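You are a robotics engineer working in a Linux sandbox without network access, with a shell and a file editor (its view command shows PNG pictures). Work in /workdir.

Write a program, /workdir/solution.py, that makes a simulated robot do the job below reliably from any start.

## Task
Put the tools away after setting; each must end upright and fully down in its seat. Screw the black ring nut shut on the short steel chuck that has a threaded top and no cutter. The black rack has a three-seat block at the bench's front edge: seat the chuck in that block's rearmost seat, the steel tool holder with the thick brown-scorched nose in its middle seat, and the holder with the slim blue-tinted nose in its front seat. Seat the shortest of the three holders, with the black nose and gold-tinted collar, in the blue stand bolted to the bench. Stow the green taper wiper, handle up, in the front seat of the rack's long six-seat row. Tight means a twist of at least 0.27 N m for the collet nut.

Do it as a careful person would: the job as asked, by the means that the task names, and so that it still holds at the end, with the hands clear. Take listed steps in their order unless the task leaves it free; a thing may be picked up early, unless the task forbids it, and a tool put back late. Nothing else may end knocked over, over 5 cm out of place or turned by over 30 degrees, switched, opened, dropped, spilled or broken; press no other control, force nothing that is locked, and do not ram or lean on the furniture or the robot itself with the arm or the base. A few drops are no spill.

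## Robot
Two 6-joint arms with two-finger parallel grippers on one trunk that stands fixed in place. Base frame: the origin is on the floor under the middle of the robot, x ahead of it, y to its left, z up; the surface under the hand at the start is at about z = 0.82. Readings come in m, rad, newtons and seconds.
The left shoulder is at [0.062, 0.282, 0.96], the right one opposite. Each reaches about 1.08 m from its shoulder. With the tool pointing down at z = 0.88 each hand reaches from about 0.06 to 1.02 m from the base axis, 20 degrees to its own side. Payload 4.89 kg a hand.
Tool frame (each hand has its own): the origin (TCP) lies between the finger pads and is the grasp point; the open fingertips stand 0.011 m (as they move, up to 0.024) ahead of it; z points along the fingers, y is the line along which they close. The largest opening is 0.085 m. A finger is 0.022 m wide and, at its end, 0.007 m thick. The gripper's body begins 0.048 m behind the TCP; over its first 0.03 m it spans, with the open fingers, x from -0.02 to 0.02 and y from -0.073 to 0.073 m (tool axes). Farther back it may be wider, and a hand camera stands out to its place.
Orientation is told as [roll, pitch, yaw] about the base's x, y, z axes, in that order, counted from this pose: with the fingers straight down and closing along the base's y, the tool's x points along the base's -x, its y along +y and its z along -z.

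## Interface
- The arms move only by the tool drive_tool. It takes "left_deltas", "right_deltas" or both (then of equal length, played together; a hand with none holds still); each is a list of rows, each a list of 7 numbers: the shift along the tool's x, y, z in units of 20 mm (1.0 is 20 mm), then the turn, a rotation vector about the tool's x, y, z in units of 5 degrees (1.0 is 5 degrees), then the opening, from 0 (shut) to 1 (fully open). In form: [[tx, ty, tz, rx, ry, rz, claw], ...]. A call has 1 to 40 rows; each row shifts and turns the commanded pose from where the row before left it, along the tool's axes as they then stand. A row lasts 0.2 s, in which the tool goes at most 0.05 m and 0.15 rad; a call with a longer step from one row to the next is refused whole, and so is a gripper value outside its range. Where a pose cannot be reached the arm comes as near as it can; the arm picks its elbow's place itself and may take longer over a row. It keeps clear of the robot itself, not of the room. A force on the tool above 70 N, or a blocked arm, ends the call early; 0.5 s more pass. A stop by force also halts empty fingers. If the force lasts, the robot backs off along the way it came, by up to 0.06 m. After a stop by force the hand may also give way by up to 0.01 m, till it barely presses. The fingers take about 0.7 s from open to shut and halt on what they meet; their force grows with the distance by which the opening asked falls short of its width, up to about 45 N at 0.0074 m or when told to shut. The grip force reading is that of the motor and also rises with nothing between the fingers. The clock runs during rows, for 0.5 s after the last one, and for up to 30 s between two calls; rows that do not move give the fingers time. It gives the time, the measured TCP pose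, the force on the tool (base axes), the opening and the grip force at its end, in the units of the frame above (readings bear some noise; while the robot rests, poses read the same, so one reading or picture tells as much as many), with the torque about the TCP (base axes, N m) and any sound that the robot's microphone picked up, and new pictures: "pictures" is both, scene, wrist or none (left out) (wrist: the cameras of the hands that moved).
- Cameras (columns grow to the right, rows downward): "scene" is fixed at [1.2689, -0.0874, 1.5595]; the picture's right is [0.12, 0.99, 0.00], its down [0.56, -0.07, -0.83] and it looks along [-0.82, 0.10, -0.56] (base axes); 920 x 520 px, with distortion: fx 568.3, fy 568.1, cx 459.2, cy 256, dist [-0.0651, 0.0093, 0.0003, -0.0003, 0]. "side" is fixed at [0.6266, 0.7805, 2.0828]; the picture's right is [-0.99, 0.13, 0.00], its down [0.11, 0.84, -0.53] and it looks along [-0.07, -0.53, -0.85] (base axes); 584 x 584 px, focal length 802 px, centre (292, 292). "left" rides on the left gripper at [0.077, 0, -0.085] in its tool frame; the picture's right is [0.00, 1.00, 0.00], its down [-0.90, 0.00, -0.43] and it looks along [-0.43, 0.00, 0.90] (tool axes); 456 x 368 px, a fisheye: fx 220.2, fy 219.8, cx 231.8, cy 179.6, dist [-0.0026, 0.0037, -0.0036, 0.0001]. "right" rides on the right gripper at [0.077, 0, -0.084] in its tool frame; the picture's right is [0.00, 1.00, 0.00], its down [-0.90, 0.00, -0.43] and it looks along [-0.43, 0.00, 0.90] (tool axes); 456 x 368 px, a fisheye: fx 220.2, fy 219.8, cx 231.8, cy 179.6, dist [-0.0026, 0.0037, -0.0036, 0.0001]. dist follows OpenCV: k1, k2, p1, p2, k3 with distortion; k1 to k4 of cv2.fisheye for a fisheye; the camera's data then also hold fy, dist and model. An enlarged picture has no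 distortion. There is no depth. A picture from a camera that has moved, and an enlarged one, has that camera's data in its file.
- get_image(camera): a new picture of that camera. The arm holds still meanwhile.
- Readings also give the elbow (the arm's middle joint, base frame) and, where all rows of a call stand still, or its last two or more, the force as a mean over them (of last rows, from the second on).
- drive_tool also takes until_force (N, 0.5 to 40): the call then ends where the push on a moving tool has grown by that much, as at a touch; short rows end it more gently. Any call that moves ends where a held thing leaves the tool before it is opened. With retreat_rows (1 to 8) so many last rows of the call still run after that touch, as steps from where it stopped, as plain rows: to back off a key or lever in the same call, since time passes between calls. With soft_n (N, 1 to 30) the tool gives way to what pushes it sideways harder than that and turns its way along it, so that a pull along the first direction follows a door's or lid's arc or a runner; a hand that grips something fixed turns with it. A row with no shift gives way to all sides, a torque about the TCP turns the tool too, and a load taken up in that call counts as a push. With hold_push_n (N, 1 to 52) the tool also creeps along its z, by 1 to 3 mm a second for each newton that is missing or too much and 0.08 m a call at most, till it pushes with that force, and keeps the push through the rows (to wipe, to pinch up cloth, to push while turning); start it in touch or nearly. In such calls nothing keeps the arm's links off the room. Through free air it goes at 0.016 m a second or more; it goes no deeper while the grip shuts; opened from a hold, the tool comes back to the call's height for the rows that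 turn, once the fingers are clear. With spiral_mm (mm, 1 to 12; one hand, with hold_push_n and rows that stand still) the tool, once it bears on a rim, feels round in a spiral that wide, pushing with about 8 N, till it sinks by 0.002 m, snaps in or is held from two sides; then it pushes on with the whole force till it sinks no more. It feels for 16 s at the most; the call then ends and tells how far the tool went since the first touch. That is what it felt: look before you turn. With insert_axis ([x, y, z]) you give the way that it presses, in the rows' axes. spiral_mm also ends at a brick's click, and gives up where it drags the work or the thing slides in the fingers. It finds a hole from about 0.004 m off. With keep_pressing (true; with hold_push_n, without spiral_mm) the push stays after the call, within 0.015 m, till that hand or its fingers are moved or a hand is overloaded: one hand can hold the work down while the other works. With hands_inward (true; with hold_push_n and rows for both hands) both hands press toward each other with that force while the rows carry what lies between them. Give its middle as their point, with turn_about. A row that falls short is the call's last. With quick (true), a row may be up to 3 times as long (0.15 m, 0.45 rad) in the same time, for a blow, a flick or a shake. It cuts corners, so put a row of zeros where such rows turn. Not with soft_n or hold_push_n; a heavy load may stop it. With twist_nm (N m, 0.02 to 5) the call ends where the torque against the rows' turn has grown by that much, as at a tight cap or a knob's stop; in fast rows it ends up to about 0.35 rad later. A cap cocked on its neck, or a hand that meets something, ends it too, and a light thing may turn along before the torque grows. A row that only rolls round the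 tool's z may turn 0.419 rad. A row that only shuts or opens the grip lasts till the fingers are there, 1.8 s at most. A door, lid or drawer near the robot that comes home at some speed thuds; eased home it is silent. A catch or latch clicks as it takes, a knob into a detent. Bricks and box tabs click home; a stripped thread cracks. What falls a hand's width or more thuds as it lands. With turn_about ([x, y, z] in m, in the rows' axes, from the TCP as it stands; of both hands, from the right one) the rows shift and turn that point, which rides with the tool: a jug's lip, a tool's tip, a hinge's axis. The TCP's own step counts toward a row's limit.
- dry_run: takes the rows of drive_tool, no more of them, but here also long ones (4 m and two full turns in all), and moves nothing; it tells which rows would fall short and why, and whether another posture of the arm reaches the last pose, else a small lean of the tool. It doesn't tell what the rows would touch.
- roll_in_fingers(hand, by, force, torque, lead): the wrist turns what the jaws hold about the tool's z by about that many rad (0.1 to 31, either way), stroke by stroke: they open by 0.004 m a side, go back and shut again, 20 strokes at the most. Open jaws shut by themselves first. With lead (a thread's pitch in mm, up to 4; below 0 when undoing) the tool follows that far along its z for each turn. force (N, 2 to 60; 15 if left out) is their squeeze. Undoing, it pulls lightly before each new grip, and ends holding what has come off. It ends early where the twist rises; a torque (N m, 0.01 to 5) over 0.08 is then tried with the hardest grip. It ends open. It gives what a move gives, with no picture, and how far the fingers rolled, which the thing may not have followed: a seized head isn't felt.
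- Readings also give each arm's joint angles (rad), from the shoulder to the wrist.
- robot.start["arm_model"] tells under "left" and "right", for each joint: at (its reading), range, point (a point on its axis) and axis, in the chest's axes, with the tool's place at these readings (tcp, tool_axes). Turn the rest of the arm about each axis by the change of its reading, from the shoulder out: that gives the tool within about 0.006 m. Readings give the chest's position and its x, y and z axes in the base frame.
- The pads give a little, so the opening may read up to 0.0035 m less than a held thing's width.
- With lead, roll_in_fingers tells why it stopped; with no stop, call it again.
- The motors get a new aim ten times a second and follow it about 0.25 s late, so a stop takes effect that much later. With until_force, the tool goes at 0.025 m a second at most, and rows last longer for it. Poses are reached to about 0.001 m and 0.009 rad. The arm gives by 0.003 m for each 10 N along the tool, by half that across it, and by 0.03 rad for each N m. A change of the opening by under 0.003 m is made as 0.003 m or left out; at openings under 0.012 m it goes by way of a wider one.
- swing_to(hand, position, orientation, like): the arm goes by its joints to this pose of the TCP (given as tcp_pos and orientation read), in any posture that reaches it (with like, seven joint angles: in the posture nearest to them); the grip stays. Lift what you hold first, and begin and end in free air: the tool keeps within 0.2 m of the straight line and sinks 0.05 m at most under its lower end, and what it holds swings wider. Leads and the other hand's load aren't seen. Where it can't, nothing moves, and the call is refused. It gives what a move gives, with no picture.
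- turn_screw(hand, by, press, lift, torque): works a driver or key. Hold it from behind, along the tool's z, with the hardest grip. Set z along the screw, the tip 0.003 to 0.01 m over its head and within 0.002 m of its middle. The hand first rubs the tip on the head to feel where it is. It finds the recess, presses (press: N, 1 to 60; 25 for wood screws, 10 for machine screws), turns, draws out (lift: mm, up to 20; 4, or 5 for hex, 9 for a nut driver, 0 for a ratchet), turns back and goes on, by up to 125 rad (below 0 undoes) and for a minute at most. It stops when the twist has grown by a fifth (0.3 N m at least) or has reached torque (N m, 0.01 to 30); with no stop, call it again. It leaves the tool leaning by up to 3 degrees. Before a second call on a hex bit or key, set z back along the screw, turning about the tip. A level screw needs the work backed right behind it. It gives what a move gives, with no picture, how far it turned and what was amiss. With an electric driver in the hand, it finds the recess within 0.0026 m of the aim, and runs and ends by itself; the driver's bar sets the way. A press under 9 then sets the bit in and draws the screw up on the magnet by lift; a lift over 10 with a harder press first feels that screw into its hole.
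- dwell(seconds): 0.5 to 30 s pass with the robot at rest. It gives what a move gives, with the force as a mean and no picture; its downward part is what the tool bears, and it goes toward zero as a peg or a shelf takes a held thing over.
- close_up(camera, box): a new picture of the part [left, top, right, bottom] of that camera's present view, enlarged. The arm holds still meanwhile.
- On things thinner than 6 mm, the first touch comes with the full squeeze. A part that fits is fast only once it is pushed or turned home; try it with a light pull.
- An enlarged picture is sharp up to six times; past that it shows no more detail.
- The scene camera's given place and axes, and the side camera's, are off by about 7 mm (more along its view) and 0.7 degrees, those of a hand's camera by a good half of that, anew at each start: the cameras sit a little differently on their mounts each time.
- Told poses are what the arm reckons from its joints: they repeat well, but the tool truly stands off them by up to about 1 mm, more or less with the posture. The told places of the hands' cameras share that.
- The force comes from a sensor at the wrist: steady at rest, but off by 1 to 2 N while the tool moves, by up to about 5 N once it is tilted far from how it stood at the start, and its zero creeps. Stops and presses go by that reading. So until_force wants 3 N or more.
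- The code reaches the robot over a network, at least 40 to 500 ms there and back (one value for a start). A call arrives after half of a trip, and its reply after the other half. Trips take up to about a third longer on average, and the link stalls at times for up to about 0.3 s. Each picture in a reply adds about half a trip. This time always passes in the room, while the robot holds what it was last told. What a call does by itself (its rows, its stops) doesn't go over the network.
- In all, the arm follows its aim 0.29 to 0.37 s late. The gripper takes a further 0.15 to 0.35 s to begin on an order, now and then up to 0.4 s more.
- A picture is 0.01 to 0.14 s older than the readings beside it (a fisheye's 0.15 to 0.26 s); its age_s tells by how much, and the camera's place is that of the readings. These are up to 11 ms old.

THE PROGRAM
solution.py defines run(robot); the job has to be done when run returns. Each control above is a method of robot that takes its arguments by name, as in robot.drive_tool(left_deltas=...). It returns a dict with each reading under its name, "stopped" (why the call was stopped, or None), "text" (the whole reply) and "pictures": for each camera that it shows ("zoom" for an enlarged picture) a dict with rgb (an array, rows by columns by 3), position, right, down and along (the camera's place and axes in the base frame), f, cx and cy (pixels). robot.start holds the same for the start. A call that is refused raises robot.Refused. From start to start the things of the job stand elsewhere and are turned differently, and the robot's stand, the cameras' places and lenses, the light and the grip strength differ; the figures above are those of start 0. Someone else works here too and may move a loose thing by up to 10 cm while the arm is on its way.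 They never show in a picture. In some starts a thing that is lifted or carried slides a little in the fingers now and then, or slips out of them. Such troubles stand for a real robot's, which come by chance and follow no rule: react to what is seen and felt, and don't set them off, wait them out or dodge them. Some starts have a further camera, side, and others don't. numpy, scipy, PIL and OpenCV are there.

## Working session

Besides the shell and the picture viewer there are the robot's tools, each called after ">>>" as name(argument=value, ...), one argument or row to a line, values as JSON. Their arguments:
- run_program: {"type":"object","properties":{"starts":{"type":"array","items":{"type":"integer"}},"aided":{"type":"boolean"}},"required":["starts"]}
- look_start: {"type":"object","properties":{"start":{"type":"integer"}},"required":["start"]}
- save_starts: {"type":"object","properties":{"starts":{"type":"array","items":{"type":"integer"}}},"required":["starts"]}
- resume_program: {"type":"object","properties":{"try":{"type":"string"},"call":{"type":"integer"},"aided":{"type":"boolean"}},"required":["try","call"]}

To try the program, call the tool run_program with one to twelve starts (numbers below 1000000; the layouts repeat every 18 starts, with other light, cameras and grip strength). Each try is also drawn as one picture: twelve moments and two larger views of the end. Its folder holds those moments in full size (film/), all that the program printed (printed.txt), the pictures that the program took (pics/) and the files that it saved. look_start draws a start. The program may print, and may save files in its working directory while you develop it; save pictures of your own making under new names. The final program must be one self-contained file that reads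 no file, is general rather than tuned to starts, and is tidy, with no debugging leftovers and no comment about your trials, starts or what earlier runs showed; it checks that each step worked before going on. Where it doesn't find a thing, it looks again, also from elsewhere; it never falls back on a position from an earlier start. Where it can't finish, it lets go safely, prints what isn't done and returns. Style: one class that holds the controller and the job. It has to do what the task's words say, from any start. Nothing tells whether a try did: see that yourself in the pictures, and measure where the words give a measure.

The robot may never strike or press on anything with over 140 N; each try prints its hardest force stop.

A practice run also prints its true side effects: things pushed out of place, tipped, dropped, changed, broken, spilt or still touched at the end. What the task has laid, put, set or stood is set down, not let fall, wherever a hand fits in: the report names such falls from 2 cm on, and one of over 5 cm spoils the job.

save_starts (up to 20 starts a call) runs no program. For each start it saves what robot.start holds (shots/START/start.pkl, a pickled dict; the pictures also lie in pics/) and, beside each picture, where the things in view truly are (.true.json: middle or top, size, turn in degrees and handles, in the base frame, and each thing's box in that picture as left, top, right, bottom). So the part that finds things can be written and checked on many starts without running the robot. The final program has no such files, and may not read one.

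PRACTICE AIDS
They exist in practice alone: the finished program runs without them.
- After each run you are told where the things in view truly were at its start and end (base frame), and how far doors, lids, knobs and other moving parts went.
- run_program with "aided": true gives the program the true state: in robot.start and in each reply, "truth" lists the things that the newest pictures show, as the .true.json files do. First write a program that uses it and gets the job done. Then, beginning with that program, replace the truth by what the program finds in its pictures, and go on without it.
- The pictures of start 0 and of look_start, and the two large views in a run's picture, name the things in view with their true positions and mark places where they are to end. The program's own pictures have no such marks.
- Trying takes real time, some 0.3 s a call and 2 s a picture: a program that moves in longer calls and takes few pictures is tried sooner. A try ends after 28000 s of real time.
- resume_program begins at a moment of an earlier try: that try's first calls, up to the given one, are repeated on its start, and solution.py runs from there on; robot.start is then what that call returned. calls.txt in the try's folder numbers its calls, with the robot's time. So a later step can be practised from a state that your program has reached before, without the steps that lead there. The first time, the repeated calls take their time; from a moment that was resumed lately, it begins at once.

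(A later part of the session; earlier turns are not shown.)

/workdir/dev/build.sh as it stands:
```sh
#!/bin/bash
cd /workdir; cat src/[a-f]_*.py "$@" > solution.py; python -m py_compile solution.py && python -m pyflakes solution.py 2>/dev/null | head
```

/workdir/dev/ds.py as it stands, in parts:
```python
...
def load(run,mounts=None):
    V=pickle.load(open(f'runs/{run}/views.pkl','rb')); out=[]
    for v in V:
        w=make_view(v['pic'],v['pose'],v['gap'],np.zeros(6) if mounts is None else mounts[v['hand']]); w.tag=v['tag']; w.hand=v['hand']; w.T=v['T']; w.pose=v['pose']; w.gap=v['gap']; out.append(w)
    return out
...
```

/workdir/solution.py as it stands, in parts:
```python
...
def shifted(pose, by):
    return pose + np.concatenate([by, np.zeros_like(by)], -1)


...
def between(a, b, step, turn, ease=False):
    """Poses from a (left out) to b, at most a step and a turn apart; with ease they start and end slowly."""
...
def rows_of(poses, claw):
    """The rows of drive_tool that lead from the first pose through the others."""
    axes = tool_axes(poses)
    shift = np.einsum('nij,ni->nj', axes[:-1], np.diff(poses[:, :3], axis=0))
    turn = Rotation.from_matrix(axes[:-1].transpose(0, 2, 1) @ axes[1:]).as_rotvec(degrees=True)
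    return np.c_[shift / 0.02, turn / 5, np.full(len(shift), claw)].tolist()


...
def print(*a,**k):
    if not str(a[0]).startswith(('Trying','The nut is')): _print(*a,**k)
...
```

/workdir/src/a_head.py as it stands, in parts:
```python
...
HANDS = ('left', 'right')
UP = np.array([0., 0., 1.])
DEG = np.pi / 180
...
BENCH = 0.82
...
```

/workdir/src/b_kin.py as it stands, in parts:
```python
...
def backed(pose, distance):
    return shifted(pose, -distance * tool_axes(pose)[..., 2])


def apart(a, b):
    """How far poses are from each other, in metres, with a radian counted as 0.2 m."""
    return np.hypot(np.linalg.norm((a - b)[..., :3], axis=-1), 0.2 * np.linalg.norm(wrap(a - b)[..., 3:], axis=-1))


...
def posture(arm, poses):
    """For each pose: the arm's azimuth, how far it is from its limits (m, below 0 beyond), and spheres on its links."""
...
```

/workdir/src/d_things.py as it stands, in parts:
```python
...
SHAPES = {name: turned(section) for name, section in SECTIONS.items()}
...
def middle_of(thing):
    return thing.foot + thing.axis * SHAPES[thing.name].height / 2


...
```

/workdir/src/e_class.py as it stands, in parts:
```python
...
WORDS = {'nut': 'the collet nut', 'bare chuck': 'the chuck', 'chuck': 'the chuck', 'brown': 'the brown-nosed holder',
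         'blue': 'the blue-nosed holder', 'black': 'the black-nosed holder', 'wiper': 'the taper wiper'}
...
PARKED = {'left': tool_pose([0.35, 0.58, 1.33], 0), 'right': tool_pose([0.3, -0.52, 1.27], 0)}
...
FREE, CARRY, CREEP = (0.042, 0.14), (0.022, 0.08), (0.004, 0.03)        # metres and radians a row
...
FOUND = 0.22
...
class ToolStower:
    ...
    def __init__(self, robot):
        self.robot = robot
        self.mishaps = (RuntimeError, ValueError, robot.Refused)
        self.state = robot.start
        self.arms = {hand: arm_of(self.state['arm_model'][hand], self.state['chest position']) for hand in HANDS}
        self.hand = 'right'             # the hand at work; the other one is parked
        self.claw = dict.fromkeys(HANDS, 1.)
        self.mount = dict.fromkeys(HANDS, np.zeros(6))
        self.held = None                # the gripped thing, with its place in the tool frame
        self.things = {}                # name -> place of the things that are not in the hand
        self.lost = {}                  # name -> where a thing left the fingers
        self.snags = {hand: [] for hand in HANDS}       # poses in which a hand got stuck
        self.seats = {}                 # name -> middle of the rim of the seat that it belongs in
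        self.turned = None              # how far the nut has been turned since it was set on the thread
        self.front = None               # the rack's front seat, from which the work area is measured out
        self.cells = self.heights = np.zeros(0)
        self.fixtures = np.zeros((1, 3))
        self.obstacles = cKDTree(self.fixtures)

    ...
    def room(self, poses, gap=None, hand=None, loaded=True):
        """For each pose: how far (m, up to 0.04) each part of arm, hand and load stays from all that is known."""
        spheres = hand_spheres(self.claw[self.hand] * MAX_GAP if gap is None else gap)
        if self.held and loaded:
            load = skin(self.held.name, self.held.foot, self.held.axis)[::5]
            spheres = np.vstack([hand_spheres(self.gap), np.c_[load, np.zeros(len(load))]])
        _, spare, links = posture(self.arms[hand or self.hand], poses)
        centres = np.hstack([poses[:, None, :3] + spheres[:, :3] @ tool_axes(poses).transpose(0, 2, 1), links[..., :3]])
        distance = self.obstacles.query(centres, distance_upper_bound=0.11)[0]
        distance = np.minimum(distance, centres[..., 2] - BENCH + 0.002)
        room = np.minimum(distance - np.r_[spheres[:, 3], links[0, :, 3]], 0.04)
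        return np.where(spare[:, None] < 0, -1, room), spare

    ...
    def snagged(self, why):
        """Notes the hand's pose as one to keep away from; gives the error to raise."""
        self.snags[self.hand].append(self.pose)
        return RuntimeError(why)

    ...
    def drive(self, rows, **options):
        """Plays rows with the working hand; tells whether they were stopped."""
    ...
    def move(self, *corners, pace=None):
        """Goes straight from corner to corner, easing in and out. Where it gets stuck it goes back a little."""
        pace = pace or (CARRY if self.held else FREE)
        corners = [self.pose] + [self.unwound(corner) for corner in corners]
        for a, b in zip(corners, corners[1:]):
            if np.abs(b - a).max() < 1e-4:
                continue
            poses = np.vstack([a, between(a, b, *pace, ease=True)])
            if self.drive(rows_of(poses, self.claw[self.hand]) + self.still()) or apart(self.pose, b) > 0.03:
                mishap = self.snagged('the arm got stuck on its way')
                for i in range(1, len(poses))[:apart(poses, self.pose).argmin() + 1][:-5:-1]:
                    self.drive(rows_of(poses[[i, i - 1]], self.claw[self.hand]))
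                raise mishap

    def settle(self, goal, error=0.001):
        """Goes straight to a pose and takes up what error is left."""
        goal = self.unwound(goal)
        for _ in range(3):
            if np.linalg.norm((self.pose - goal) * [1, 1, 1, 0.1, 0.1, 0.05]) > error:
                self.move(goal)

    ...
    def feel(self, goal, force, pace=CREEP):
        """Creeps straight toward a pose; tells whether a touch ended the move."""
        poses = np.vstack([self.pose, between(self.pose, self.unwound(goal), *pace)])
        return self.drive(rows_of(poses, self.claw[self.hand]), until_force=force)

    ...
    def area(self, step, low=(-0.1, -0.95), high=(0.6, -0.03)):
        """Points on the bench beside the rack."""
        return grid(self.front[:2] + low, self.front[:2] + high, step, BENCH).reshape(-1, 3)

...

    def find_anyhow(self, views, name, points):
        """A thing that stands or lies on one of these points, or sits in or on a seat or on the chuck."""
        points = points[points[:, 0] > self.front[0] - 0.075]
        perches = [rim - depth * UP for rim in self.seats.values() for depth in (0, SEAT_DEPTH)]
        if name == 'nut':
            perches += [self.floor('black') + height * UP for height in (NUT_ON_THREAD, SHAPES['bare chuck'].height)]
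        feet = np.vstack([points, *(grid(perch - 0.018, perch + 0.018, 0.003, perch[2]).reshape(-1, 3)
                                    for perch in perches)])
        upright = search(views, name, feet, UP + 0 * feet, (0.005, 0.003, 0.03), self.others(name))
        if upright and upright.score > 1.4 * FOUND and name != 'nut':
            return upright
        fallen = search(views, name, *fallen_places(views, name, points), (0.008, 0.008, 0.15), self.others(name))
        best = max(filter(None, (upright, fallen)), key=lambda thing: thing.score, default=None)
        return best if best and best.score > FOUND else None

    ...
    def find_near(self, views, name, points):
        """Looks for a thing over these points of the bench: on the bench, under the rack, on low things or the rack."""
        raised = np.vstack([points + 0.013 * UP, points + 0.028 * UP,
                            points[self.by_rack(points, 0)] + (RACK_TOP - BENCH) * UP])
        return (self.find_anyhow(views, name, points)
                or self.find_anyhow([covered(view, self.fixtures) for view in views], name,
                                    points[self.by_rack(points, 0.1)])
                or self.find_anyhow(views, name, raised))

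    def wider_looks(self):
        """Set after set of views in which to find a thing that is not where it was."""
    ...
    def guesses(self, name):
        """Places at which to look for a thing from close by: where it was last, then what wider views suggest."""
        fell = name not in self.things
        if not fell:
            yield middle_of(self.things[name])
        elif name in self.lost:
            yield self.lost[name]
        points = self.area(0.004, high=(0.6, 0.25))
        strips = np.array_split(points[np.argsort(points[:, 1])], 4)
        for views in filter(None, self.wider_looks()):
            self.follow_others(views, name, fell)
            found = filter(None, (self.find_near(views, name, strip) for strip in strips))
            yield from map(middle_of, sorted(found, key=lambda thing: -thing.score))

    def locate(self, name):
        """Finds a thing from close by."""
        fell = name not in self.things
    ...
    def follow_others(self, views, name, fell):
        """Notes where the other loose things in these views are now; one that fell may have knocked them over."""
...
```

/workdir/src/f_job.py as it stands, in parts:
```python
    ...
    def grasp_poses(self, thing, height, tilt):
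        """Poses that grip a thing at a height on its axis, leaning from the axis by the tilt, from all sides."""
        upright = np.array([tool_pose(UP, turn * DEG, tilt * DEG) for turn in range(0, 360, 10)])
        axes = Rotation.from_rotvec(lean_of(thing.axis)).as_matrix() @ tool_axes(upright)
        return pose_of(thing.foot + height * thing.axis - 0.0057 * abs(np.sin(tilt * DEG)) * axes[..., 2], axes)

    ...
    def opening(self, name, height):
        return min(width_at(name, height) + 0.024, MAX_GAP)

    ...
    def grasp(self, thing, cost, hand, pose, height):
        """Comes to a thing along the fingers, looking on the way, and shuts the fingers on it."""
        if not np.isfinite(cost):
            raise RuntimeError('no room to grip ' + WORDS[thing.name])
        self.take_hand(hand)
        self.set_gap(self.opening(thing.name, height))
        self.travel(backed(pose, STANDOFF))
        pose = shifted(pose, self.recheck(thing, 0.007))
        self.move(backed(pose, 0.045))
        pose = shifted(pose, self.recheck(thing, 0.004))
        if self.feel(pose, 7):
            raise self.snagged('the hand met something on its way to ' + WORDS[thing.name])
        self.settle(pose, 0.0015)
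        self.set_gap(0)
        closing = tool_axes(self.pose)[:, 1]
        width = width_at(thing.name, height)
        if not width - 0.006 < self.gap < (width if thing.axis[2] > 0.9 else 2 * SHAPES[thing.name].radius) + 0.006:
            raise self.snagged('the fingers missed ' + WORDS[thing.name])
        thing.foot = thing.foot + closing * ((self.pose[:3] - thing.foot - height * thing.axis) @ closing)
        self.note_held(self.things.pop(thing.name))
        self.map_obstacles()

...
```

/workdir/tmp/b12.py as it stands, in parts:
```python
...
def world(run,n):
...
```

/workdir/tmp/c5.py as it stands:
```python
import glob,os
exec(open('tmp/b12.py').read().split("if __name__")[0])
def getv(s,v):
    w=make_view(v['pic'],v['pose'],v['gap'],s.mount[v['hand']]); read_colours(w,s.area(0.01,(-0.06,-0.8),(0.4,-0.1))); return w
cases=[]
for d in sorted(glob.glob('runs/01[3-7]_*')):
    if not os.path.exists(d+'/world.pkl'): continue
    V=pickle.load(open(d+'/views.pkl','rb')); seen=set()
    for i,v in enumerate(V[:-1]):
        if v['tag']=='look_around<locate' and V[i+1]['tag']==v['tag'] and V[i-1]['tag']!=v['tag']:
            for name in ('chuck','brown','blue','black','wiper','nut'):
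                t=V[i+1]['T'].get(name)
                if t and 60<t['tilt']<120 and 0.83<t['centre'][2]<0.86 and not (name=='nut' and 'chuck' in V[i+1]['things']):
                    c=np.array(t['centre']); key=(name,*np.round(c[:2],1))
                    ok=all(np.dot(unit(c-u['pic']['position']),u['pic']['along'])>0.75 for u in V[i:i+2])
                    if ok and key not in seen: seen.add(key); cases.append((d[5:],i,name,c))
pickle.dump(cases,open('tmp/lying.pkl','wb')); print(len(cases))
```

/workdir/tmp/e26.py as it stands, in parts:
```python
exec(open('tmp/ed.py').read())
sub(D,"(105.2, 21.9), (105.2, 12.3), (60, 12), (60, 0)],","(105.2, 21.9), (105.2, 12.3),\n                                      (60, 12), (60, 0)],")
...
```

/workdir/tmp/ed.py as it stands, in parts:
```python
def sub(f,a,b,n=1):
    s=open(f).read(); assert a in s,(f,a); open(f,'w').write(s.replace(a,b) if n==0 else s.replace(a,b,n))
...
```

```bash
cd /workdir; awk '/DROP wiper/,0' runs/021_start0/log.txt | grep -v " look " | cut -c1-230 | head -70
```

```text
#297 MISHAP DROP wiper
   #299 t640 l 1  [0.5435, 0.1802, 1.1383] [  0.1 -45.1  60.2] F [1.9, 1.3, -0.3] T [-0.07, 0.25, 0.13] gap 0.0499 0.1 
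   #300 t643 l 11  [0.4952, 0.1608, 1.0526] [ -0.1 -20.2  24. ] F [0.9, 1.1, 0.5] T [-0.14, 0.13, 0.0] gap 0.0499 0.2 
   #302 t647 l 15  [0.5612, 0.0794, 1.0317] [  0.2 -35.   98.9] F [1.3, 1.3, 0.1] T [-0.16, 0.25, 0.15] gap 0.0499 0.0 
   #304 t652 l 14  [0.6369, 0.1789, 1.0526] [  0.  -20.   31.2] F [0.8, 1.1, 0.5] T [-0.15, 0.11, -0.02] gap 0.0499 0.1 
   #306 t653 l 2  [0.6369, 0.1789, 1.0726] [  0.  -20.   31.2] F [1.0, 1.2, 0.1] T [-0.15, 0.13, -0.02] gap 0.0499 0.0 
   #307 t656 l 10  [0.6014, 0.0838, 0.9981] [ -0.1 -49.7  56. ] F [2.3, 2.3, 0.5] T [-0.18, 0.3, 0.1] gap 0.0499 0.0 
#308 located wiper [0.631 0.198 0.849] [0.984 0.175 0.01 ] 0.46 err [ 0.8  0.2 -0. ] tilt 89.4 true 90
#308 drag
   #309 t662 l 12  [0.4723, 0.1614, 1.3306] [ -0.1 -49.7  56. ] F [1.9, 1.9, 0.0] T [-0.12, 0.24, 0.08] gap 0.0499 0.0 
   #310 t666 l 17  [0.3476, 0.5783, 1.3321] [ 0.1 -0.1  0. ] F [0.4, 0.5, 0.9] T [-0.08, 0.05, 0.0] gap 0.0499 0.1 
   #311 t667 r 1  [0.2997, -0.5199, 1.269] [-0.1  0.   0. ] F [0.3, 0.0, -0.1] T [0.01, 0.03, -0.02] gap 0.072 0.0 
   #312 t672 r 22  [0.5935, 0.1401, 0.9385] [ 33.8 -26.3  -6.1] F [-0.2, -0.8, 0.6] T [0.02, -0.02, 0.02] gap 0.072 0.1 
#313 recheck wiper [-0.9 -1.4 -0. ] err [-0.1 -1.2 -0. ] tilt 89.4 true 90
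   #314 t674 r 5  [0.6157, 0.1665, 0.8954] [ 33.8 -26.3  -6.2] F [0.1, -0.9, 1.0] T [0.0, 0.02, 0.05] gap 0.072 0.0 
#315 recheck wiper [ 0.1  0.3 -0. ] err [-0.  -0.9 -0. ] tilt 89.4 true 90
   #316 t678 r 12 {'until_force': 7} [0.635, 0.1903, 0.8618] [ 33.7 -26.2  -5.6] F [0.0, -0.8, 1.0] T [-0.01, 0.02, 0.04] gap 0.072 0.0 
   #317 t680 r 1  [0.6356, 0.1902, 0.8623] [ 33.9 -26.4  -5.6] F [-0.8, -0.6, 3.3] T [0.09, -0.03, 0.07] gap 0.0475 44.6 
   #318 t684 r 13 {'until_force': 18} [0.5866, 0.1901, 0.862] [ 33.9 -26.5  -5.8] F [1.2, -1.1, 4.1] T [0.03, -0.09, 0.02] gap 0.0475 44.8 
   #319 t685 r 1  [0.5857, 0.1904, 0.861] [ 33.9 -26.5  -5.8] F [0.1, -0.8, 0.9] T [0.02, 0.02, 0.04] gap 0.0715 0.1 
   #320 t687 r 8  [0.5433, 0.1388, 0.9359] [ 33.6 -26.2  -5.6] F [-0.1, -1.0, 1.0] T [0.03, 0.02, 0.03] gap 0.0715 0.0 
   #321 t690 r 12  [0.5366, 0.1658, 1.0312] [  0.1 -35.   22.5] F [0.8, -1.0, 0.7] T [0.07, 0.13, 0.1] gap 0.0715 0.1 
   #323 t694 r 12  [0.5895, 0.0644, 0.9986] [  0.  -50.1  72.3] F [-1.2, -0.7, 0.7] T [-0.01, -0.14, -0.12] gap 0.0715 0.0 
#324 located wiper [0.582 0.194 0.85 ] [0.984 0.176 0.004] 0.52 err [-0.2 -0.6 -0.2] tilt 89.7 true 90
   #325 t697 r 1  [0.5893, 0.0645, 0.9987] [  0.  -50.1  72.2] F [-1.0, -0.1, 0.9] T [-0.09, -0.12, -0.11] gap 0.0576 0.1 
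   #326 t702 r 20  [0.6413, 0.152, 0.94] [ 31.6 -19.4  -1.4] F [-0.2, -0.8, 1.4] T [-0.02, -0.01, 0.01] gap 0.0576 0.0 
#327 recheck wiper [ 0.2  0.3 -0. ] err [-0.  -0.3 -0.2] tilt 89.7 true 90
   #328 t704 r 5  [0.657, 0.1814, 0.8952] [ 31.9 -19.3  -0.9] F [-0.7, -0.3, 1.2] T [-0.06, -0.08, -0.06] gap 0.0576 0.1 
#329 recheck wiper [-0.3  0.1  0. ] err [-0.3 -0.1 -0.2] tilt 89.7 true 90
   #330 t707 r 12 {'until_force': 7} [0.6678, 0.2018, 0.8653] [ 31.8 -19.3  -1.4] F [-0.2, -0.1, 2.6] T [0.0, -0.04, -0.01] gap 0.0576 0.0 stopped in row 12 (right hand): the force on the tool changed by as much as was asked; the
#330 MISHAP the hand met something on its way to the taper wiper
   #332 t710 r 1  [0.6678, 0.2017, 0.8653] [ 31.8 -19.3  -1.4] F [-0.4, 0.4, 3.3] T [-0.07, -0.05, -0.03] gap 0.0576 0.1 
   #333 t712 r 7  [0.6474, 0.1646, 0.9206] [ 31.9 -19.3  -1.4] F [0.0, -0.5, 0.6] T [0.01, -0.01, 0.0] gap 0.0576 0.0 
   #334 t718 r 24  [0.3025, -0.5194, 1.2727] [0.  0.1 0. ] F [0.2, 0.3, -0.3] T [-0.01, 0.03, -0.02] gap 0.0576 0.1 
   #335 t721 l 12  [0.4943, 0.2568, 1.3317] [ 0.  -4.7  4.3] F [0.6, 0.4, 1.1] T [-0.06, 0.11, 0.0] gap 0.0499 0.1 
   #336 t724 l 11  [0.635, 0.2042, 1.0594] [-0.1 -5.   4.4] F [0.1, 0.5, 1.2] T [-0.07, 0.03, -0.01] gap 0.0499 0.1 
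   #338 t727 l 12  [0.5053, 0.1311, 1.1098] [  0.3 -50.1  29. ] F [1.5, 1.7, 0.4] T [-0.12, 0.19, -0.06] gap 0.0499 0.1 
   #339 t729 l 6  [0.5055, 0.131, 0.9985] [  0.3 -50.1  29. ] F [1.4, 1.8, 0.9] T [-0.14, 0.24, -0.06] gap 0.0499 0.0 
#340 located wiper [0.583 0.195 0.85 ] [ 0.984  0.179 -0.006] 0.51 err [ 0.6  0.2 -0.3] tilt 90.4 true 90
   #341 t734 l 12  [0.378, 0.2132, 1.329] [  0.3 -50.1  29. ] F [1.3, 1.7, 0.5] T [-0.11, 0.2, -0.08] gap 0.0499 0.0 
   #342 t737 l 13  [0.3478, 0.5805, 1.3294] [-0.2 -0.2  0.2] F [0.3, 0.2, 1.0] T [-0.03, 0.03, -0.01] gap 0.0499 0.1 
   #343 t738 r 1  [0.3025, -0.5194, 1.2728] [ 0.   0.1 -0.1] F [0.3, -0.1, 0.2] T [0.03, 0.03, -0.02] gap 0.0576 0.1 
   #344 t744 r 23  [0.6405, 0.154, 0.9371] [ 31.4 -18.5  -0.7] F [-0.4, -0.7, 0.8] T [0.0, -0.04, -0.01] gap 0.0576 0.0 
#345 recheck wiper [-1.  -0.5 -0. ] err [-0.4 -0.3 -0.3] tilt 90.4 true 90
   #346 t746 r 5  [0.6574, 0.1816, 0.8951] [ 31.4 -18.5  -0.7] F [-0.5, -1.2, 1.1] T [0.04, -0.06, -0.01] gap 0.0576 0.0 
#347 recheck wiper [-0.  0.  0.] err [-0.4 -0.2 -0.3] tilt 90.4 true 90
   #348 t749 r 12 {'until_force': 7} [0.6685, 0.2023, 0.865] [ 31.3 -19.   -1.1] F [-1.1, 0.3, 3.2] T [-0.04, -0.03, -0.03] gap 0.0576 0.0 stopped in row 12 (right hand): the force on the tool changed by as much as was asked; the
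#348 MISHAP the hand met something on its way to the taper wiper
   #350 t752 r 1  [0.6686, 0.2013, 0.8647] [ 31.3 -19.1  -1.1] F [0.3, 0.1, 3.5] T [-0.02, -0.12, 0.0] gap 0.0576 0.0 
   #351 t754 r 7  [0.6485, 0.1647, 0.9211] [ 31.3 -19.   -1.2] F [-0.2, -0.7, 0.7] T [0.02, -0.03, -0.01] gap 0.0576 0.0 
   #352 t759 r 24  [0.3029, -0.5221, 1.2676] [0.4 0.2 0. ] F [0.3, 0.3, 0.5] T [-0.03, 0.04, -0.02] gap 0.0576 0.0 
   #353 t763 l 12  [0.4936, 0.257, 1.3288] [-0.1 -4.8  4.3] F [0.6, 0.5, 1.0] T [-0.07, 0.09, 0.0] gap 0.0499 0.0 
   #354 t766 l 11  [0.6339, 0.2046, 1.0593] [-0.1 -4.8  4.3] F [0.6, 0.4, 1.6] T [-0.07, 0.11, 0.0] gap 0.0499 0.0 
   #356 t769 l 12  [0.5058, 0.1302, 1.1091] [ -0.1 -50.   29.6] F [1.4, 2.0, 0.7] T [-0.15, 0.25, -0.1] gap 0.0499 0.0 
   #357 t771 l 6  [0.5054, 0.1306, 0.9975] [ -0.1 -50.   29.5] F [1.1, 2.0, 1.0] T [-0.18, 0.24, -0.1] gap 0.0499 0.0 
#358 located wiper [0.583 0.195 0.85 ] [ 0.985  0.174 -0.004] 0.52 err [ 1.   0.2 -0.2] tilt 90.2 true 90
   #359 t776 l 12  [0.3793, 0.2109, 1.3306] [ -0.1 -50.   29.5] F [1.3, 1.7, 0.7] T [-0.12, 0.23, -0.07] gap 0.0499 0.0 
   #360 t779 l 13  [0.3488, 0.5784, 1.3317] [ 0.2 -0.3  0.2] F [0.4, 0.1, 1.3] T [-0.02, 0.04, 0.0] gap 0.0499 0.0 
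   #361 t780 r 1  [0.3029, -0.522, 1.2677] [0.4 0.2 0. ] F [0.4, -0.1, 0.5] T [0.02, 0.04, -0.02] gap 0.0576 0.0 
   #362 t785 r 23  [0.6413, 0.1532, 0.9375] [ 31.6 -18.8  -0.9] F [-0.4, -0.4, 0.3] T [0.02, -0.07, -0.02] gap 0.0576 0.1 
#363 recheck wiper [-1.6 -0.5 -0. ] err [-0.6 -0.3 -0.2] tilt 90.2 true 90
   #364 t787 r 5  [0.6574, 0.1809, 0.8954] [ 31.5 -18.8  -1.4] F [-0.6, -0.8, 1.0] T [0.01, -0.07, -0.03] gap 0.0576 0.1 
#365 recheck wiper [0.4 0.1 0. ] err [-0.1 -0.2 -0.2] tilt 90.2 true 90
   #366 t791 r 12 {'until_force': 7} [0.6682, 0.2014, 0.8657] [ 32.  -18.8  -1.5] F [-0.5, -1.0, 1.0] T [0.03, -0.06, -0.01] gap 0.0576 0.0 stopped in row 12 (right hand): the force on the tool changed by as much as was asked; the
#366 MISHAP the hand met something on its way to the taper wiper
   #368 t793 r 1  [0.6679, 0.2003, 0.8655] [ 32.1 -18.8  -1.6] F [-0.6, -0.6, 0.7] T [0.0, -0.08, -0.03] gap 0.0576 0.1 
   #369 t796 r 7  [0.6483, 0.1643, 0.9212] [ 32.1 -18.8  -1.6] F [0.0, -0.9, 0.6] T [0.06, -0.02, 0.03] gap 0.0576 0.0 
   #370 t801 r 24  [0.3025, -0.5214, 1.2697] [0.2 0.1 0. ] F [0.6, 0.1, 0.4] T [0.0, 0.08, -0.01] gap 0.0576 0.0 
   #371 t804 l 12  [0.4942, 0.2564, 1.3314] [-0.3 -5.   4.1] F [0.4, 0.6, 1.1] T [-0.1, 0.08, -0.01] gap 0.0499 0.1 
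   #372 t807 l 11  [0.6353, 0.2036, 1.0597] [-0.3 -5.   4.1] F [0.5, 0.6, 1.5] T [-0.09, 0.09, 0.01] gap 0.0499 0.1 
```

```bash
cd /workdir; grep -l dry_run dev/*.py tmp/*.py; sed -n 385,392p runs/021_start1/calls.txt | cut -c1-400; cat src/[a-b]_*.py > solution.py; cat >> solution.py <<'E'
def run(robot):
    s=robot.start
    print(s['right_tcp_pos'],s['right_elbow'],s['right_joint angles'],s['left_elbow'],s['left_tcp_pos'])
    a=np.r_[s['right_tcp_pos'],s['right_orientation']]
    for d in ([0,0,0.15],[0,0,-0.02],[0.1,0,0.05],[-0.1,0,0.05],[0,-0.2,0.05]):
        poses=np.vstack([a,between(a,shifted(a,np.array(d,float)),0.03,0.1)])
        r=robot.dry_run(right_deltas=rows_of(poses,1.))
        print(d,{k:v for k,v in r.items() if k not in s or k in('text','stopped')})
E
```

```text
385 931.8 s drive_tool
386 933.3 s drive_tool
387 933.4 s get_image
388 934.8 s drive_tool
389 935.7 s drive_tool
390 936.6 s drive_tool
391 937.6 s drive_tool
392 939.2 s dwell
```

>>> resume_program(
  try="021_start1",
  call=387,
)

```text
start 1: the program ran to its end; ended at 934 s after 5 calls; force stops 0; side effects: holder was dropped, not set down; holder was dropped, not set down; picture: runs/022_start1/film.png
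truly, at the start (base frame, m): collet chuck middle [0.72, 0.02, 0.882], turned -90.0 degrees; taper wiper middle [0.615, 0.004, 0.873], turned 161.0 degrees; rack seat 7 top [0.47, 0.355, 1.008], turned -90.0 degrees; rack seat 3 top [0.654, 0.217, 1.008], turned -90.0 degrees; tool holder middle [0.523, -0.465, 0.907], turned 117.0 degrees; rack seat 2 top [0.549, 0.211, 1.008], turned -90.0 degrees; tool holder middle [0.506, -0.244, 0.912], turned -88.0 degrees; rack seat 1 top [0.462, 0.203, 1.008], turned -90.0 degrees; tool holder middle [0.495, -0.11, 0.897], turned -90.0 degrees; assembly stand top [0.72, 0.02, 0.832], turned -90.0 degrees
truly, at the end (base frame, m): collet chuck middle [0.655, 0.217, 1.057], turned -108.0 degrees; taper wiper middle [0.615, 0.004, 0.873], turned 161.0 degrees; rack seat 7 top [0.47, 0.355, 1.008], turned -90.0 degrees; rack seat 3 top [0.654, 0.217, 1.008], turned -90.0 degrees; tool holder middle [0.549, 0.211, 1.095], turned -143.0 degrees; rack seat 2 top [0.549, 0.211, 1.008], turned -90.0 degrees; tool holder middle [0.462, 0.204, 1.1], turned -17.0 degrees; rack seat 1 top [0.462, 0.203, 1.008], turned -90.0 degrees; tool holder middle [0.532, -0.249, 0.852], turned -4.0 degrees; assembly stand top [0.72, 0.02, 0.832], turned -90.0 degrees; collet nut middle [0.655, 0.217, 1.103], turned 102.0 degrees
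[0.4661, 0.2796, 1.1896] [0.1669, -0.207, 1.3118] [1.077, 0.595, 0.0, 1.019, 2.149, 2.293, 0.845] [-0.0129, 0.3132, 1.3649] [0.3506, 0.5805, 1.3303]
[0, 0, 0.15] {'stopped': None, 'text': 'right hand would fall short: row 2, 3, 4, 5 (row 2: the arm would meet the other arm; short by 0.019 m and 0.0 rad; another posture of the arm reaches the last pose)', 'right hand would fall short': 'row 2, 3, 4, 5 (row 2: the arm would meet the other arm; short by 0.019 m and 0.0 rad; another posture of the arm reaches the last pose)'}
[0, 0, -0.02] {'stopped': None, 'text': 'every row is in reach', 'every row is in reach': ''}
[0.1, 0, 0.05] {'stopped': None, 'text': 'every row is in reach', 'every row is in reach': ''}
[-0.1, 0, 0.05] {'stopped': None, 'text': 'right hand would fall short: row 1, 2, 3, 4 (row 1: the arm would meet the other arm; short by 0.019 m and 0.0 rad; no clear posture reaches the last pose from here; it does with the tool turned by [0.227, 0.384, 0.279] rad about the base axes)', 'right hand would fall short': 'row 1, 2, 3, 4 (row 1: the arm would meet the other arm; short by 0.019 m and 0.0 rad; no clear posture reaches the last pose from here; it does with the tool turned by [0.227, 0.384, 0.279] rad about the base axes)'}
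[0, -0.2, 0.05] {'stopped': None, 'text': 'every row is in reach', 'every row is in reach': ''}
```

```bash
cd /workdir; grep -v "^   #" runs/021_start5/log.txt | grep -v " look " | cut -c1-200 | sed -n 8,30p; echo; grep -v "^   #" runs/021_start4/log.txt | grep -v " look " | grep -n "MISHAP\|located" | cut -c1-160; grep heard runs/021_start4/log.txt | cut -c1-200
```

```text
#45 chuck err [-0.5  0.5  0.3] tilt 0.0 true 0
#49 located nut [ 0.669 -0.15   0.82 ] [0. 0. 1.] 0.59 err [-0.6  0.3  0.1] tilt 0.0 true 0
#53 recheck nut [ 0. -0. -0.] err [-0.6  0.3  0.1] tilt 0.0 true 0
#55 recheck nut [ 0.3 -0.1 -0. ] err [-0.3  0.2  0.1] tilt 0.0 true 0
#63 MISHAP DROP nut
#70 chuck err [-0.4  0.3  0.5] tilt 0.0 true 0
#79 located nut [ 0.624 -0.141  0.842] [-0.  0. -1.] 0.51 err [-0.4  0.4  0.1] tilt 180.0 true 180
#79 drag
#79 MISHAP no room to grip the collet nut
#85 chuck err [-0.2  0.   0.1] tilt 0.0 true 0
#89 located nut [ 0.624 -0.14   0.842] [-0.  0. -1.] 0.52 err [-0.1  0.6  0.1] tilt 180.0 true 180
#89 drag
#89 MISHAP no room to grip the collet nut
#95 chuck err [-0.1  0.1  0.1] tilt 0.0 true 0
#99 located nut [ 0.624 -0.14   0.842] [-0.  0. -1.] 0.50 err [-0.3  0.5  0.1] tilt 180.0 true 180
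#99 drag
#99 MISHAP no room to grip the collet nut
#105 chuck err [-0.2  0.3  0.1] tilt 0.0 true 0
#109 located nut [ 0.624 -0.14   0.842] [-0.  0. -1.] 0.50 err [-0.2  0.6  0.1] tilt 180.0 true 180
#109 drag
#109 MISHAP no room to grip the collet nut
#115 chuck err [-0.3  0.2  0.2] tilt 0.0 true 0
#119 located nut [ 0.624 -0.141  0.842] [-0.  0. -1.] 0.49 err [-0.3  0.4  0.1] tilt 180.0 true 180

9:#49 located nut [ 0.67  -0.149  0.82 ] [0. 0. 1.] 0.60 err [-0.2  0.5  0.1] tilt 0.0 true 0
14:#92 located chuck [0.77  0.071 0.833] [-0.001 -0.001  1.   ] 0.51 err [0.2 1.  0.2] tilt 0.1 true 0
20:#114 located brown [ 0.57  -0.421  0.82 ] [ 0. -0.  1.] 0.44 err [ 0.4 -1.6 -0. ] tilt 0.0 true 0
24:#125 MISHAP DROP brown
25:#135 located brown [ 0.629 -0.449  0.852] [ 0.898 -0.441 -0.008] 0.44 err [ 0.2 -1.2 -0.9] tilt 90.5 true 90
30:#155 located brown [ 0.621 -0.437  0.82 ] [0. 0. 1.] 0.41 err [ 0.4 -1.8 -0. ] tilt 0.0 true 0
34:#165 MISHAP the brown-nosed holder slipped in the fingers
36:#173 located brown [ 0.621 -0.437  0.82 ] [0. 0. 1.] 0.42 err [ 1.  -1.6 -0. ] tilt 0.0 true 0
42:#194 located blue [ 0.559 -0.177  0.82 ] [0. 0. 1.] 0.47 err [ 0.4 -1.6  0.5] tilt 0.0 true 0
46:#205 MISHAP DROP blue
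47:#215 located blue [ 0.626 -0.203  0.852] [ 0.923 -0.384 -0.005] 0.49 err [-0.6 -1.8 -0.8] tilt 90.3 true 90
53:#237 located blue [ 0.621 -0.212  0.82 ] [0. 0. 1.] 0.43 err [ 0.8 -1.1  0.5] tilt 0.0 true 0
59:#258 located black [ 0.562 -0.081  0.82 ] [0. 0. 1.] 0.44 err [ 0.3 -1.6 -0. ] tilt 0.0 true 0
63:#270 MISHAP DROP black
64:#280 located black [ 0.601 -0.053  0.82 ] [0. 0. 1.] 0.43 err [-0.  -2.3 -0. ] tilt 0.0 true 0
70:#302 located wiper [0.537 0.097 0.82 ] [ 0. -0.  1.] 0.60 err [-0.3  1.1  0.5] tilt 0.0 true 0
   #204 t424 r 9  [0.5567, -0.1744, 1.144] [ -0.2 -44.9 -20.1] F [0.6, -0.5, -0.2] T [0.02, 0.12, 0.01] gap 0.0375 0.1  heard: thud
```

View /workdir/runs/021_start5/film.png

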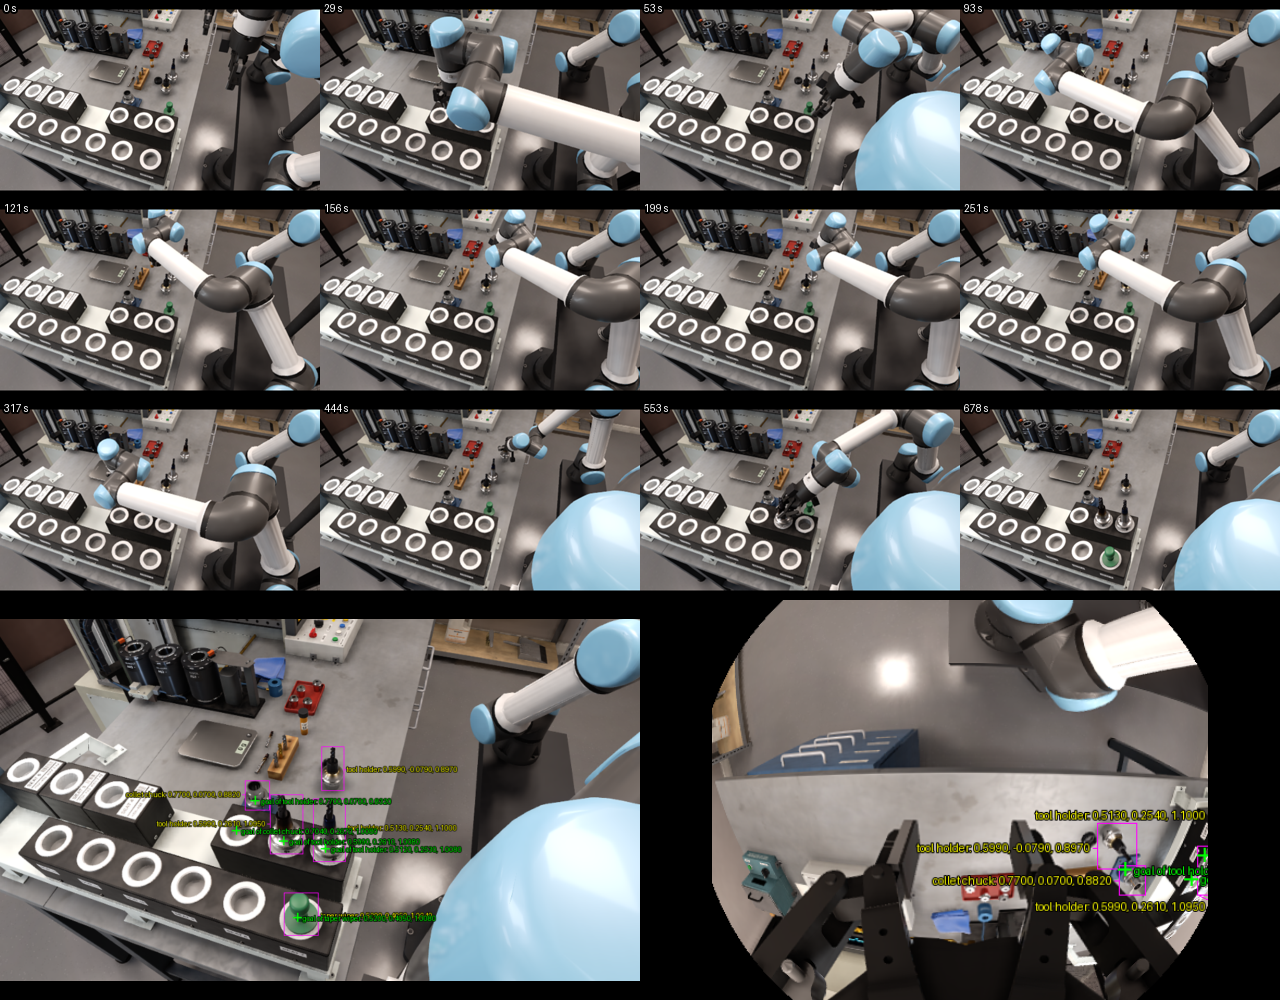

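```bash
cd /workdir; dev/build.sh; cat > tmp/d3.py <<'E'
exec(open('tmp/b12.py').read().split("if __name__")[0])
s=world('021_start5',82); th=s.things['nut']; print({k:t.foot for k,t in s.things.items()})
for lean in (112,120,135,150,165,180,-135,-150):
  for short in (0.01,0.016):
    h=SHAPES['nut'].height-0.017
    poses=backed(s.grasp_poses(th,h,lean),short)
    out=[]
    for hand in HANDS:
        out.append(max(min(s.room(backed(p[None],b),s.opening('nut',h),hand)[0].min() for b in (0,0.05,0.1)) for p in poses))
    print(lean,short,poses[0,2].round(4),np.round(out,4))
H=s.heights; i=np.argmin(np.linalg.norm(s.cells[...,:2]-th.foot[:2],axis=2)); i=np.unravel_index(i,H.shape)
print((H[i[0]-10:i[0]+11,i[1]-10:i[1]+11]*100).astype(int))
s=world('021_start1',387)
a=np.array([0.4661,0.2794,1.2315,0,-50*DEG,0]); L=posture(s.arms['left'],PARKED['left'][None])[2][0]
for p in (a,shifted(a,-0.04*UP),np.array([0.4516,0.2787,1.1776,0,-50*DEG,0])):
    R=posture(s.arms['right'],p[None])[2][0]
    d=np.linalg.norm(L[:,None,:3]-R[:,:3],axis=2)-L[:,None,3]-R[:,3]; print(d.min(),np.unravel_index(d.argmin(),d.shape))
E
python tmp/d3.py
```

```text
{'wiper': array([0.541, 0.07 , 0.82 ]), 'bare chuck': array([0.77 , 0.07 , 0.834]), 'brown': array([ 0.556, -0.392,  0.82 ]), 'black': array([ 0.601, -0.08 ,  0.82 ]), 'blue': array([ 0.586, -0.175,  0.82 ]), 'nut': array([ 0.624, -0.141,  0.842])}
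112 0.01 0.8427 [-0.009 -0.006]
112 0.016 0.845 [-0.005 -0.007]
120 0.01 0.8445 [-0.006 -0.006]
120 0.016 0.8475 [-0.005 -0.004]
135 0.01 0.8469 [-0.002 -0.004]
135 0.016 0.8512 [-0.002 -0.001]
150 0.01 0.8481 [-0.005 -0.001]
150 0.016 0.8533 [-0.006  0.   ]
165 0.01 0.8481 [-0.004 -0.004]
165 0.016 0.8539 [-0.003 -0.003]
180 0.01 0.847 [-0.002 -0.002]
180 0.016 0.853 [-0.001 -0.001]
-135 0.01 0.8469 [-0.003 -0.004]
-135 0.016 0.8512 [-0.002 -0.001]
-150 0.01 0.8481 [-0.006 -0.003]
-150 0.016 0.8533 [-0.006 -0.004]
[[0 0 0 0 0 0 0 0 0 0 0 0 0 0 0 0 0 0 0 0 0]
 [0 0 0 0 0 0 0 0 0 0 0 0 0 0 0 0 0 0 0 0 0]
 [0 0 0 0 0 0 0 0 0 0 0 0 0 0 0 0 0 0 0 0 0]
 [0 0 0 0 0 0 0 0 0 0 0 0 0 0 0 0 0 0 0 0 0]
 [0 0 0 0 0 0 0 0 0 0 0 0 0 0 0 0 0 0 0 0 0]
 [0 0 0 0 0 0 0 0 0 0 0 0 0 0 0 0 0 0 0 0 0]
 [0 0 0 0 0 0 0 0 0 0 0 0 0 0 0 0 0 0 0 0 0]
 [0 0 0 0 0 0 0 0 0 0 0 0 0 0 0 0 0 0 0 0 0]
 [0 0 0 0 0 0 0 0 0 0 0 0 0 0 0 0 0 0 0 0 0]
 [0 0 0 0 0 0 0 0 0 0 0 0 0 0 0 0 0 0 0 0 0]
 [0 0 0 0 0 0 0 0 0 0 0 0 0 0 0 0 0 0 0 0 0]
 [0 0 0 0 0 0 0 0 0 0 0 0 0 0 0 0 0 0 0 0 0]
 [0 0 0 0 0 0 0 0 0 0 0 0 0 0 0 0 0 0 0 0 0]
 [0 0 0 0 0 0 0 0 0 0 0 0 0 0 0 0 0 0 0 0 0]
 [0 0 0 0 0 0 0 0 0 0 0 0 0 0 0 0 0 0 0 0 0]
 [0 0 0 0 0 0 0 0 0 0 0 0 0 0 0 0 0 0 0 0 0]
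 [0 0 0 0 0 0 0 0 0 0 0 0 0 0 0 0 0 0 0 0 0]
 [0 0 0 0 0 0 0 0 0 0 0 0 0 0 0 0 0 0 0 0 0]
 [0 0 0 0 0 0 0 0 0 0 0 0 0 0 0 0 0 0 0 0 0]
 [0 0 0 0 0 0 0 0 0 0 0 0 0 0 0 0 0 0 0 0 0]
 [0 0 0 0 0 0 0 0 0 0 0 0 0 0 0 0 0 0 0 0 0]]
0.038960504465375786 (np.int64(0), np.int64(15))
0.050604945176321095 (np.int64(0), np.int64(15))
0.04494018411590871 (np.int64(0), np.int64(15))
```

```bash
cd /workdir; cat > tmp/d4.py <<'E'
exec(open('tmp/b12.py').read().split("if __name__")[0])
import glob,re,collections
s=world('021_start1',387)
P={h:posture(s.arms[h],PARKED[h][None])[2][0] for h in HANDS}
res=collections.defaultdict(list)
for d in sorted(glob.glob('runs/020_*')):
    for v in pickle.load(open(d+'/views.pkl','rb')):
        h=v['hand']; L=P['left' if h=='right' else 'right']; R=posture(s.arms[h],v['pose'][None])[2][0]
        res[h,v['tag']].append((np.linalg.norm(L[:,None,:3]-R[:,:3],axis=2)-L[:,None,3]-R[:,3]).min())
for k,x in res.items(): print(k,np.round(np.sort(x)[:4],3))
print(P['left'])
E
python tmp/d4.py
```

```text
('left', 'look_from<find_rack') [0.322 0.322 0.322 0.322]
('left', 'look_from<measure_rack') [0.273 0.275 0.277 0.3  ]
('right', 'look_from<measure_rack') [0.058 0.058 0.06  0.07 ]
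('right', 'look_from<overview') [0.197 0.198 0.198 0.199]
('left', 'look_around<measure_chuck') [0.231 0.274 0.284 0.287]
('left', 'look_around<locate') [0.15  0.164 0.181 0.187]
('left', 'recheck<recheck') [0.213 0.22  0.221 0.221]
('left', 'look_at_held<look_at_held') [0.216 0.232 0.252 0.254]
('left', 'stow<attempt') [0.248 0.262 0.289 0.292]
('right', 'look_around<locate') [0.153 0.158 0.158 0.165]
('right', 'recheck<recheck') [0.261 0.262 0.272 0.272]
('right', 'look_at_held<look_at_held') [0.115 0.117 0.117 0.134]
('right', 'stow<attempt') [0.091 0.093 0.097 0.111]
('left', 'look_around<wider_looks') [0.267 0.285]
('left', 'look_around<check_seated') [0.219 0.23  0.271 0.271]
('right', 'look_around<check_seated') [0.186 0.187 0.188 0.19 ]
[[ 0.091  0.233  1.365  0.065]
 [ 0.036  0.275  1.365  0.065]
 [-0.019  0.317  1.365  0.065]
 [-0.019  0.317  1.365  0.048]
 [ 0.007  0.35   1.391  0.048]
 [ 0.032  0.383  1.417  0.048]
 [ 0.057  0.416  1.442  0.048]
 [ 0.082  0.449  1.468  0.048]
 [ 0.107  0.482  1.494  0.048]
 [ 0.132  0.515  1.52   0.048]
 [ 0.158  0.548  1.546  0.048]
 [ 0.183  0.581  1.572  0.048]
 [ 0.183  0.581  1.572  0.05 ]
 [ 0.218  0.554  1.572  0.05 ]
 [ 0.254  0.527  1.572  0.05 ]
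 [ 0.289  0.5    1.572  0.05 ]
 [ 0.28   0.488  1.572  0.048]
 [ 0.315  0.534  1.572  0.048]
 [ 0.35   0.58   1.572  0.048]]
```

```bash
cd /workdir; cat tmp/ed.py; cp -r src tmp/src_bak021; cat > tmp/e27.py <<'E'
exec(open('tmp/ed.py').read())
sub(E,"""        self.hand = 'right'             # the hand at work; the other one is parked
""","""        self.hand = 'right'             # the hand at work; the other one is parked
        self.other_arm = {hand: cKDTree(posture(self.arms[other], PARKED[other][None])[2][0, :, :3])
                          for hand, other in zip(HANDS, HANDS[::-1])}
""")
sub(E,"""        _, spare, links = posture(self.arms[hand or self.hand], poses)
""","""        hand = hand or self.hand
        _, spare, links = posture(self.arms[hand], poses)
""")
sub(E,"""        distance = self.obstacles.query(centres, distance_upper_bound=0.11)[0]
        distance = np.minimum(distance, centres[..., 2] - BENCH + 0.002)
""","""        distance = np.minimum.reduce([self.obstacles.query(centres, distance_upper_bound=0.11)[0],
                                      self.other_arm[hand].query(centres, distance_upper_bound=0.22)[0] - 0.105,
                                      centres[..., 2] - BENCH + 0.002])
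""")
sub(E,"""                for i in range(1, len(poses))[:apart(poses, self.pose).argmin() + 1][:-5:-1]:
                    self.drive(rows_of(poses[[i, i - 1]], self.claw[self.hand]))
""","""                for back in poses[:max(apart(poses, self.pose).argmin(), 1)][:-4:-1]:
                    self.drive(rows_of(np.vstack([self.pose, between(self.pose, back, *CARRY)]), self.claw[self.hand]))
""")
sub(F,"""        if self.feel(pose, 7):
            raise self.snagged('the hand met something on its way to ' + WORDS[thing.name])
        self.settle(pose, 0.0015)
""","""        if not self.feel(pose, 7):
            self.settle(pose, 0.0015)
        elif apart(self.pose, pose) > 0.005:
            raise self.snagged('the hand met something on its way to ' + WORDS[thing.name])
""")
sub(E,"""    def find_anyhow(self, views, name, points):
""","""    def find_anyhow(self, views, name, points, least=FOUND):
""")
sub(E,"return best if best and best.score > FOUND else None","return best if best and best.score > least else None")
sub(E,"or self.find_anyhow(views, name, raised))","or self.find_anyhow(views, name, raised, 1.4 * FOUND))")
sub(E,"""        points = self.area(0.004, high=(0.6, 0.25))
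        strips = np.array_split(points[np.argsort(points[:, 1])], 4)
        for views in filter(None, self.wider_looks()):
            self.follow_others(views, name, fell)
            found = filter(None, (self.find_near(views, name, strip) for strip in strips))
            yield from map(middle_of, sorted(found, key=lambda thing: -thing.score))
""","""        for views in filter(None, self.wider_looks()):
            self.follow_others(views, name, fell)
            for x in (-0.1, 0.25):
                tiles = (self.area(0.004, (x, y), (x + 0.35, y + 0.3)) for y in (-0.95, -0.65, -0.35, -0.05))
                found = filter(None, (self.find_near(views, name, tile) for tile in tiles))
                yield from map(middle_of, sorted(found, key=lambda thing: -thing.score))
""")
E
python tmp/e27.py; dev/build.sh; cat > tmp/d5.py <<'E'
exec(open('tmp/c5.py').read().split('cases=[]')[0])
for run,name,a,b in (('021_start1','black',84,89),('021_start1','black',96,101),('017_start2','black',212,217),('017_start3','black',98,103),('017_start12','black',106,111)):
    V=pickle.load(open(f'runs/{run}/views.pkl','rb')); s=world(run,V[a]['n']); s.things.pop(name,None); views=[getv(s,v) for v in V[a:b]]
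    c=np.array(V[b]['T'][name]['centre']); t0=time.time(); print(run,a,c)
    for x in (-0.1,0.25):
        for y in (-0.95,-0.65,-0.35,-0.05):
            t=s.find_near(views,name,s.area(0.004,(x,y),(x+0.35,y+0.3)))
            if t: print('   ',x,y,'err %.0f tilt %.0f e%.2f s%.2f'%(np.linalg.norm(middle_of(t)-c)*1000,np.degrees(np.arccos(t.axis[2])),t.edges,t.score),middle_of(t))
        print('  %.0fs'%(time.time()-t0),flush=True)
E
python tmp/d5.py
```

```text
def sub(f,a,b,n=1):
    s=open(f).read(); assert a in s,(f,a); open(f,'w').write(s.replace(a,b) if n==0 else s.replace(a,b,n))
def swap(f,start,end,new):
    s=open(f).read(); i=s.index(start); j=s.index(end,i+1) if end else len(s); open(f,'w').write(s[:i]+new+s[j:])
E='src/e_class.py'; F='src/f_job.py'; D='src/d_things.py'; C='src/c_vis.py'; B='src/b_kin.py'
021_start1 84 [ 0.532 -0.249  0.852]
    -0.1 -0.65 err 1 tilt 91 e0.46 s0.36 [ 0.533 -0.249  0.851]
  25s
  56s
021_start1 96 [ 0.532 -0.249  0.852]
    -0.1 -0.65 err 1 tilt 91 e0.45 s0.34 [ 0.533 -0.249  0.851]
  24s
    0.25 -0.95 err 507 tilt 70 e0.28 s0.23 [ 0.956 -0.527  0.847]
    0.25 -0.65 err 531 tilt 79 e0.24 s0.22 [ 1.035 -0.42   0.858]
  48s
017_start2 212 [0.664 0.145 0.852]
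    -0.1 -0.35 err 4 tilt 93 e0.38 s0.24 [0.662 0.142 0.852]
  18s
    0.25 -0.95 err 645 tilt 79 e0.27 s0.23 [ 1.02  -0.394  0.852]
  48s
017_start3 98 [0.481 0.099 0.852]
    -0.1 -0.35 err 1 tilt 91 e0.44 s0.40 [0.482 0.1   0.852]
    -0.1 -0.05 err 475 tilt 61 e0.28 s0.22 [0.551 0.569 0.864]
  9s
    0.25 -0.95 err 743 tilt 87 e0.29 s0.24 [ 1.056 -0.372  0.85 ]
    0.25 -0.65 err 707 tilt 77 e0.25 s0.22 [ 1.041 -0.333  0.851]
  33s
017_start12 106 [ 0.641 -0.089  0.852]
    -0.1 -0.35 err 2 tilt 90 e0.45 s0.32 [ 0.64  -0.091  0.852]
  18s
    0.25 -0.95 err 491 tilt 77 e0.27 s0.25 [ 0.92  -0.493  0.855]
    0.25 -0.65 err 488 tilt 90 e0.24 s0.22 [ 1.046 -0.362  0.843]
  43s
```

```bash
cd /workdir; dev/build.sh dev/hooks.py; awk 'length>120' src/*.py
```

```text
(no output)
```

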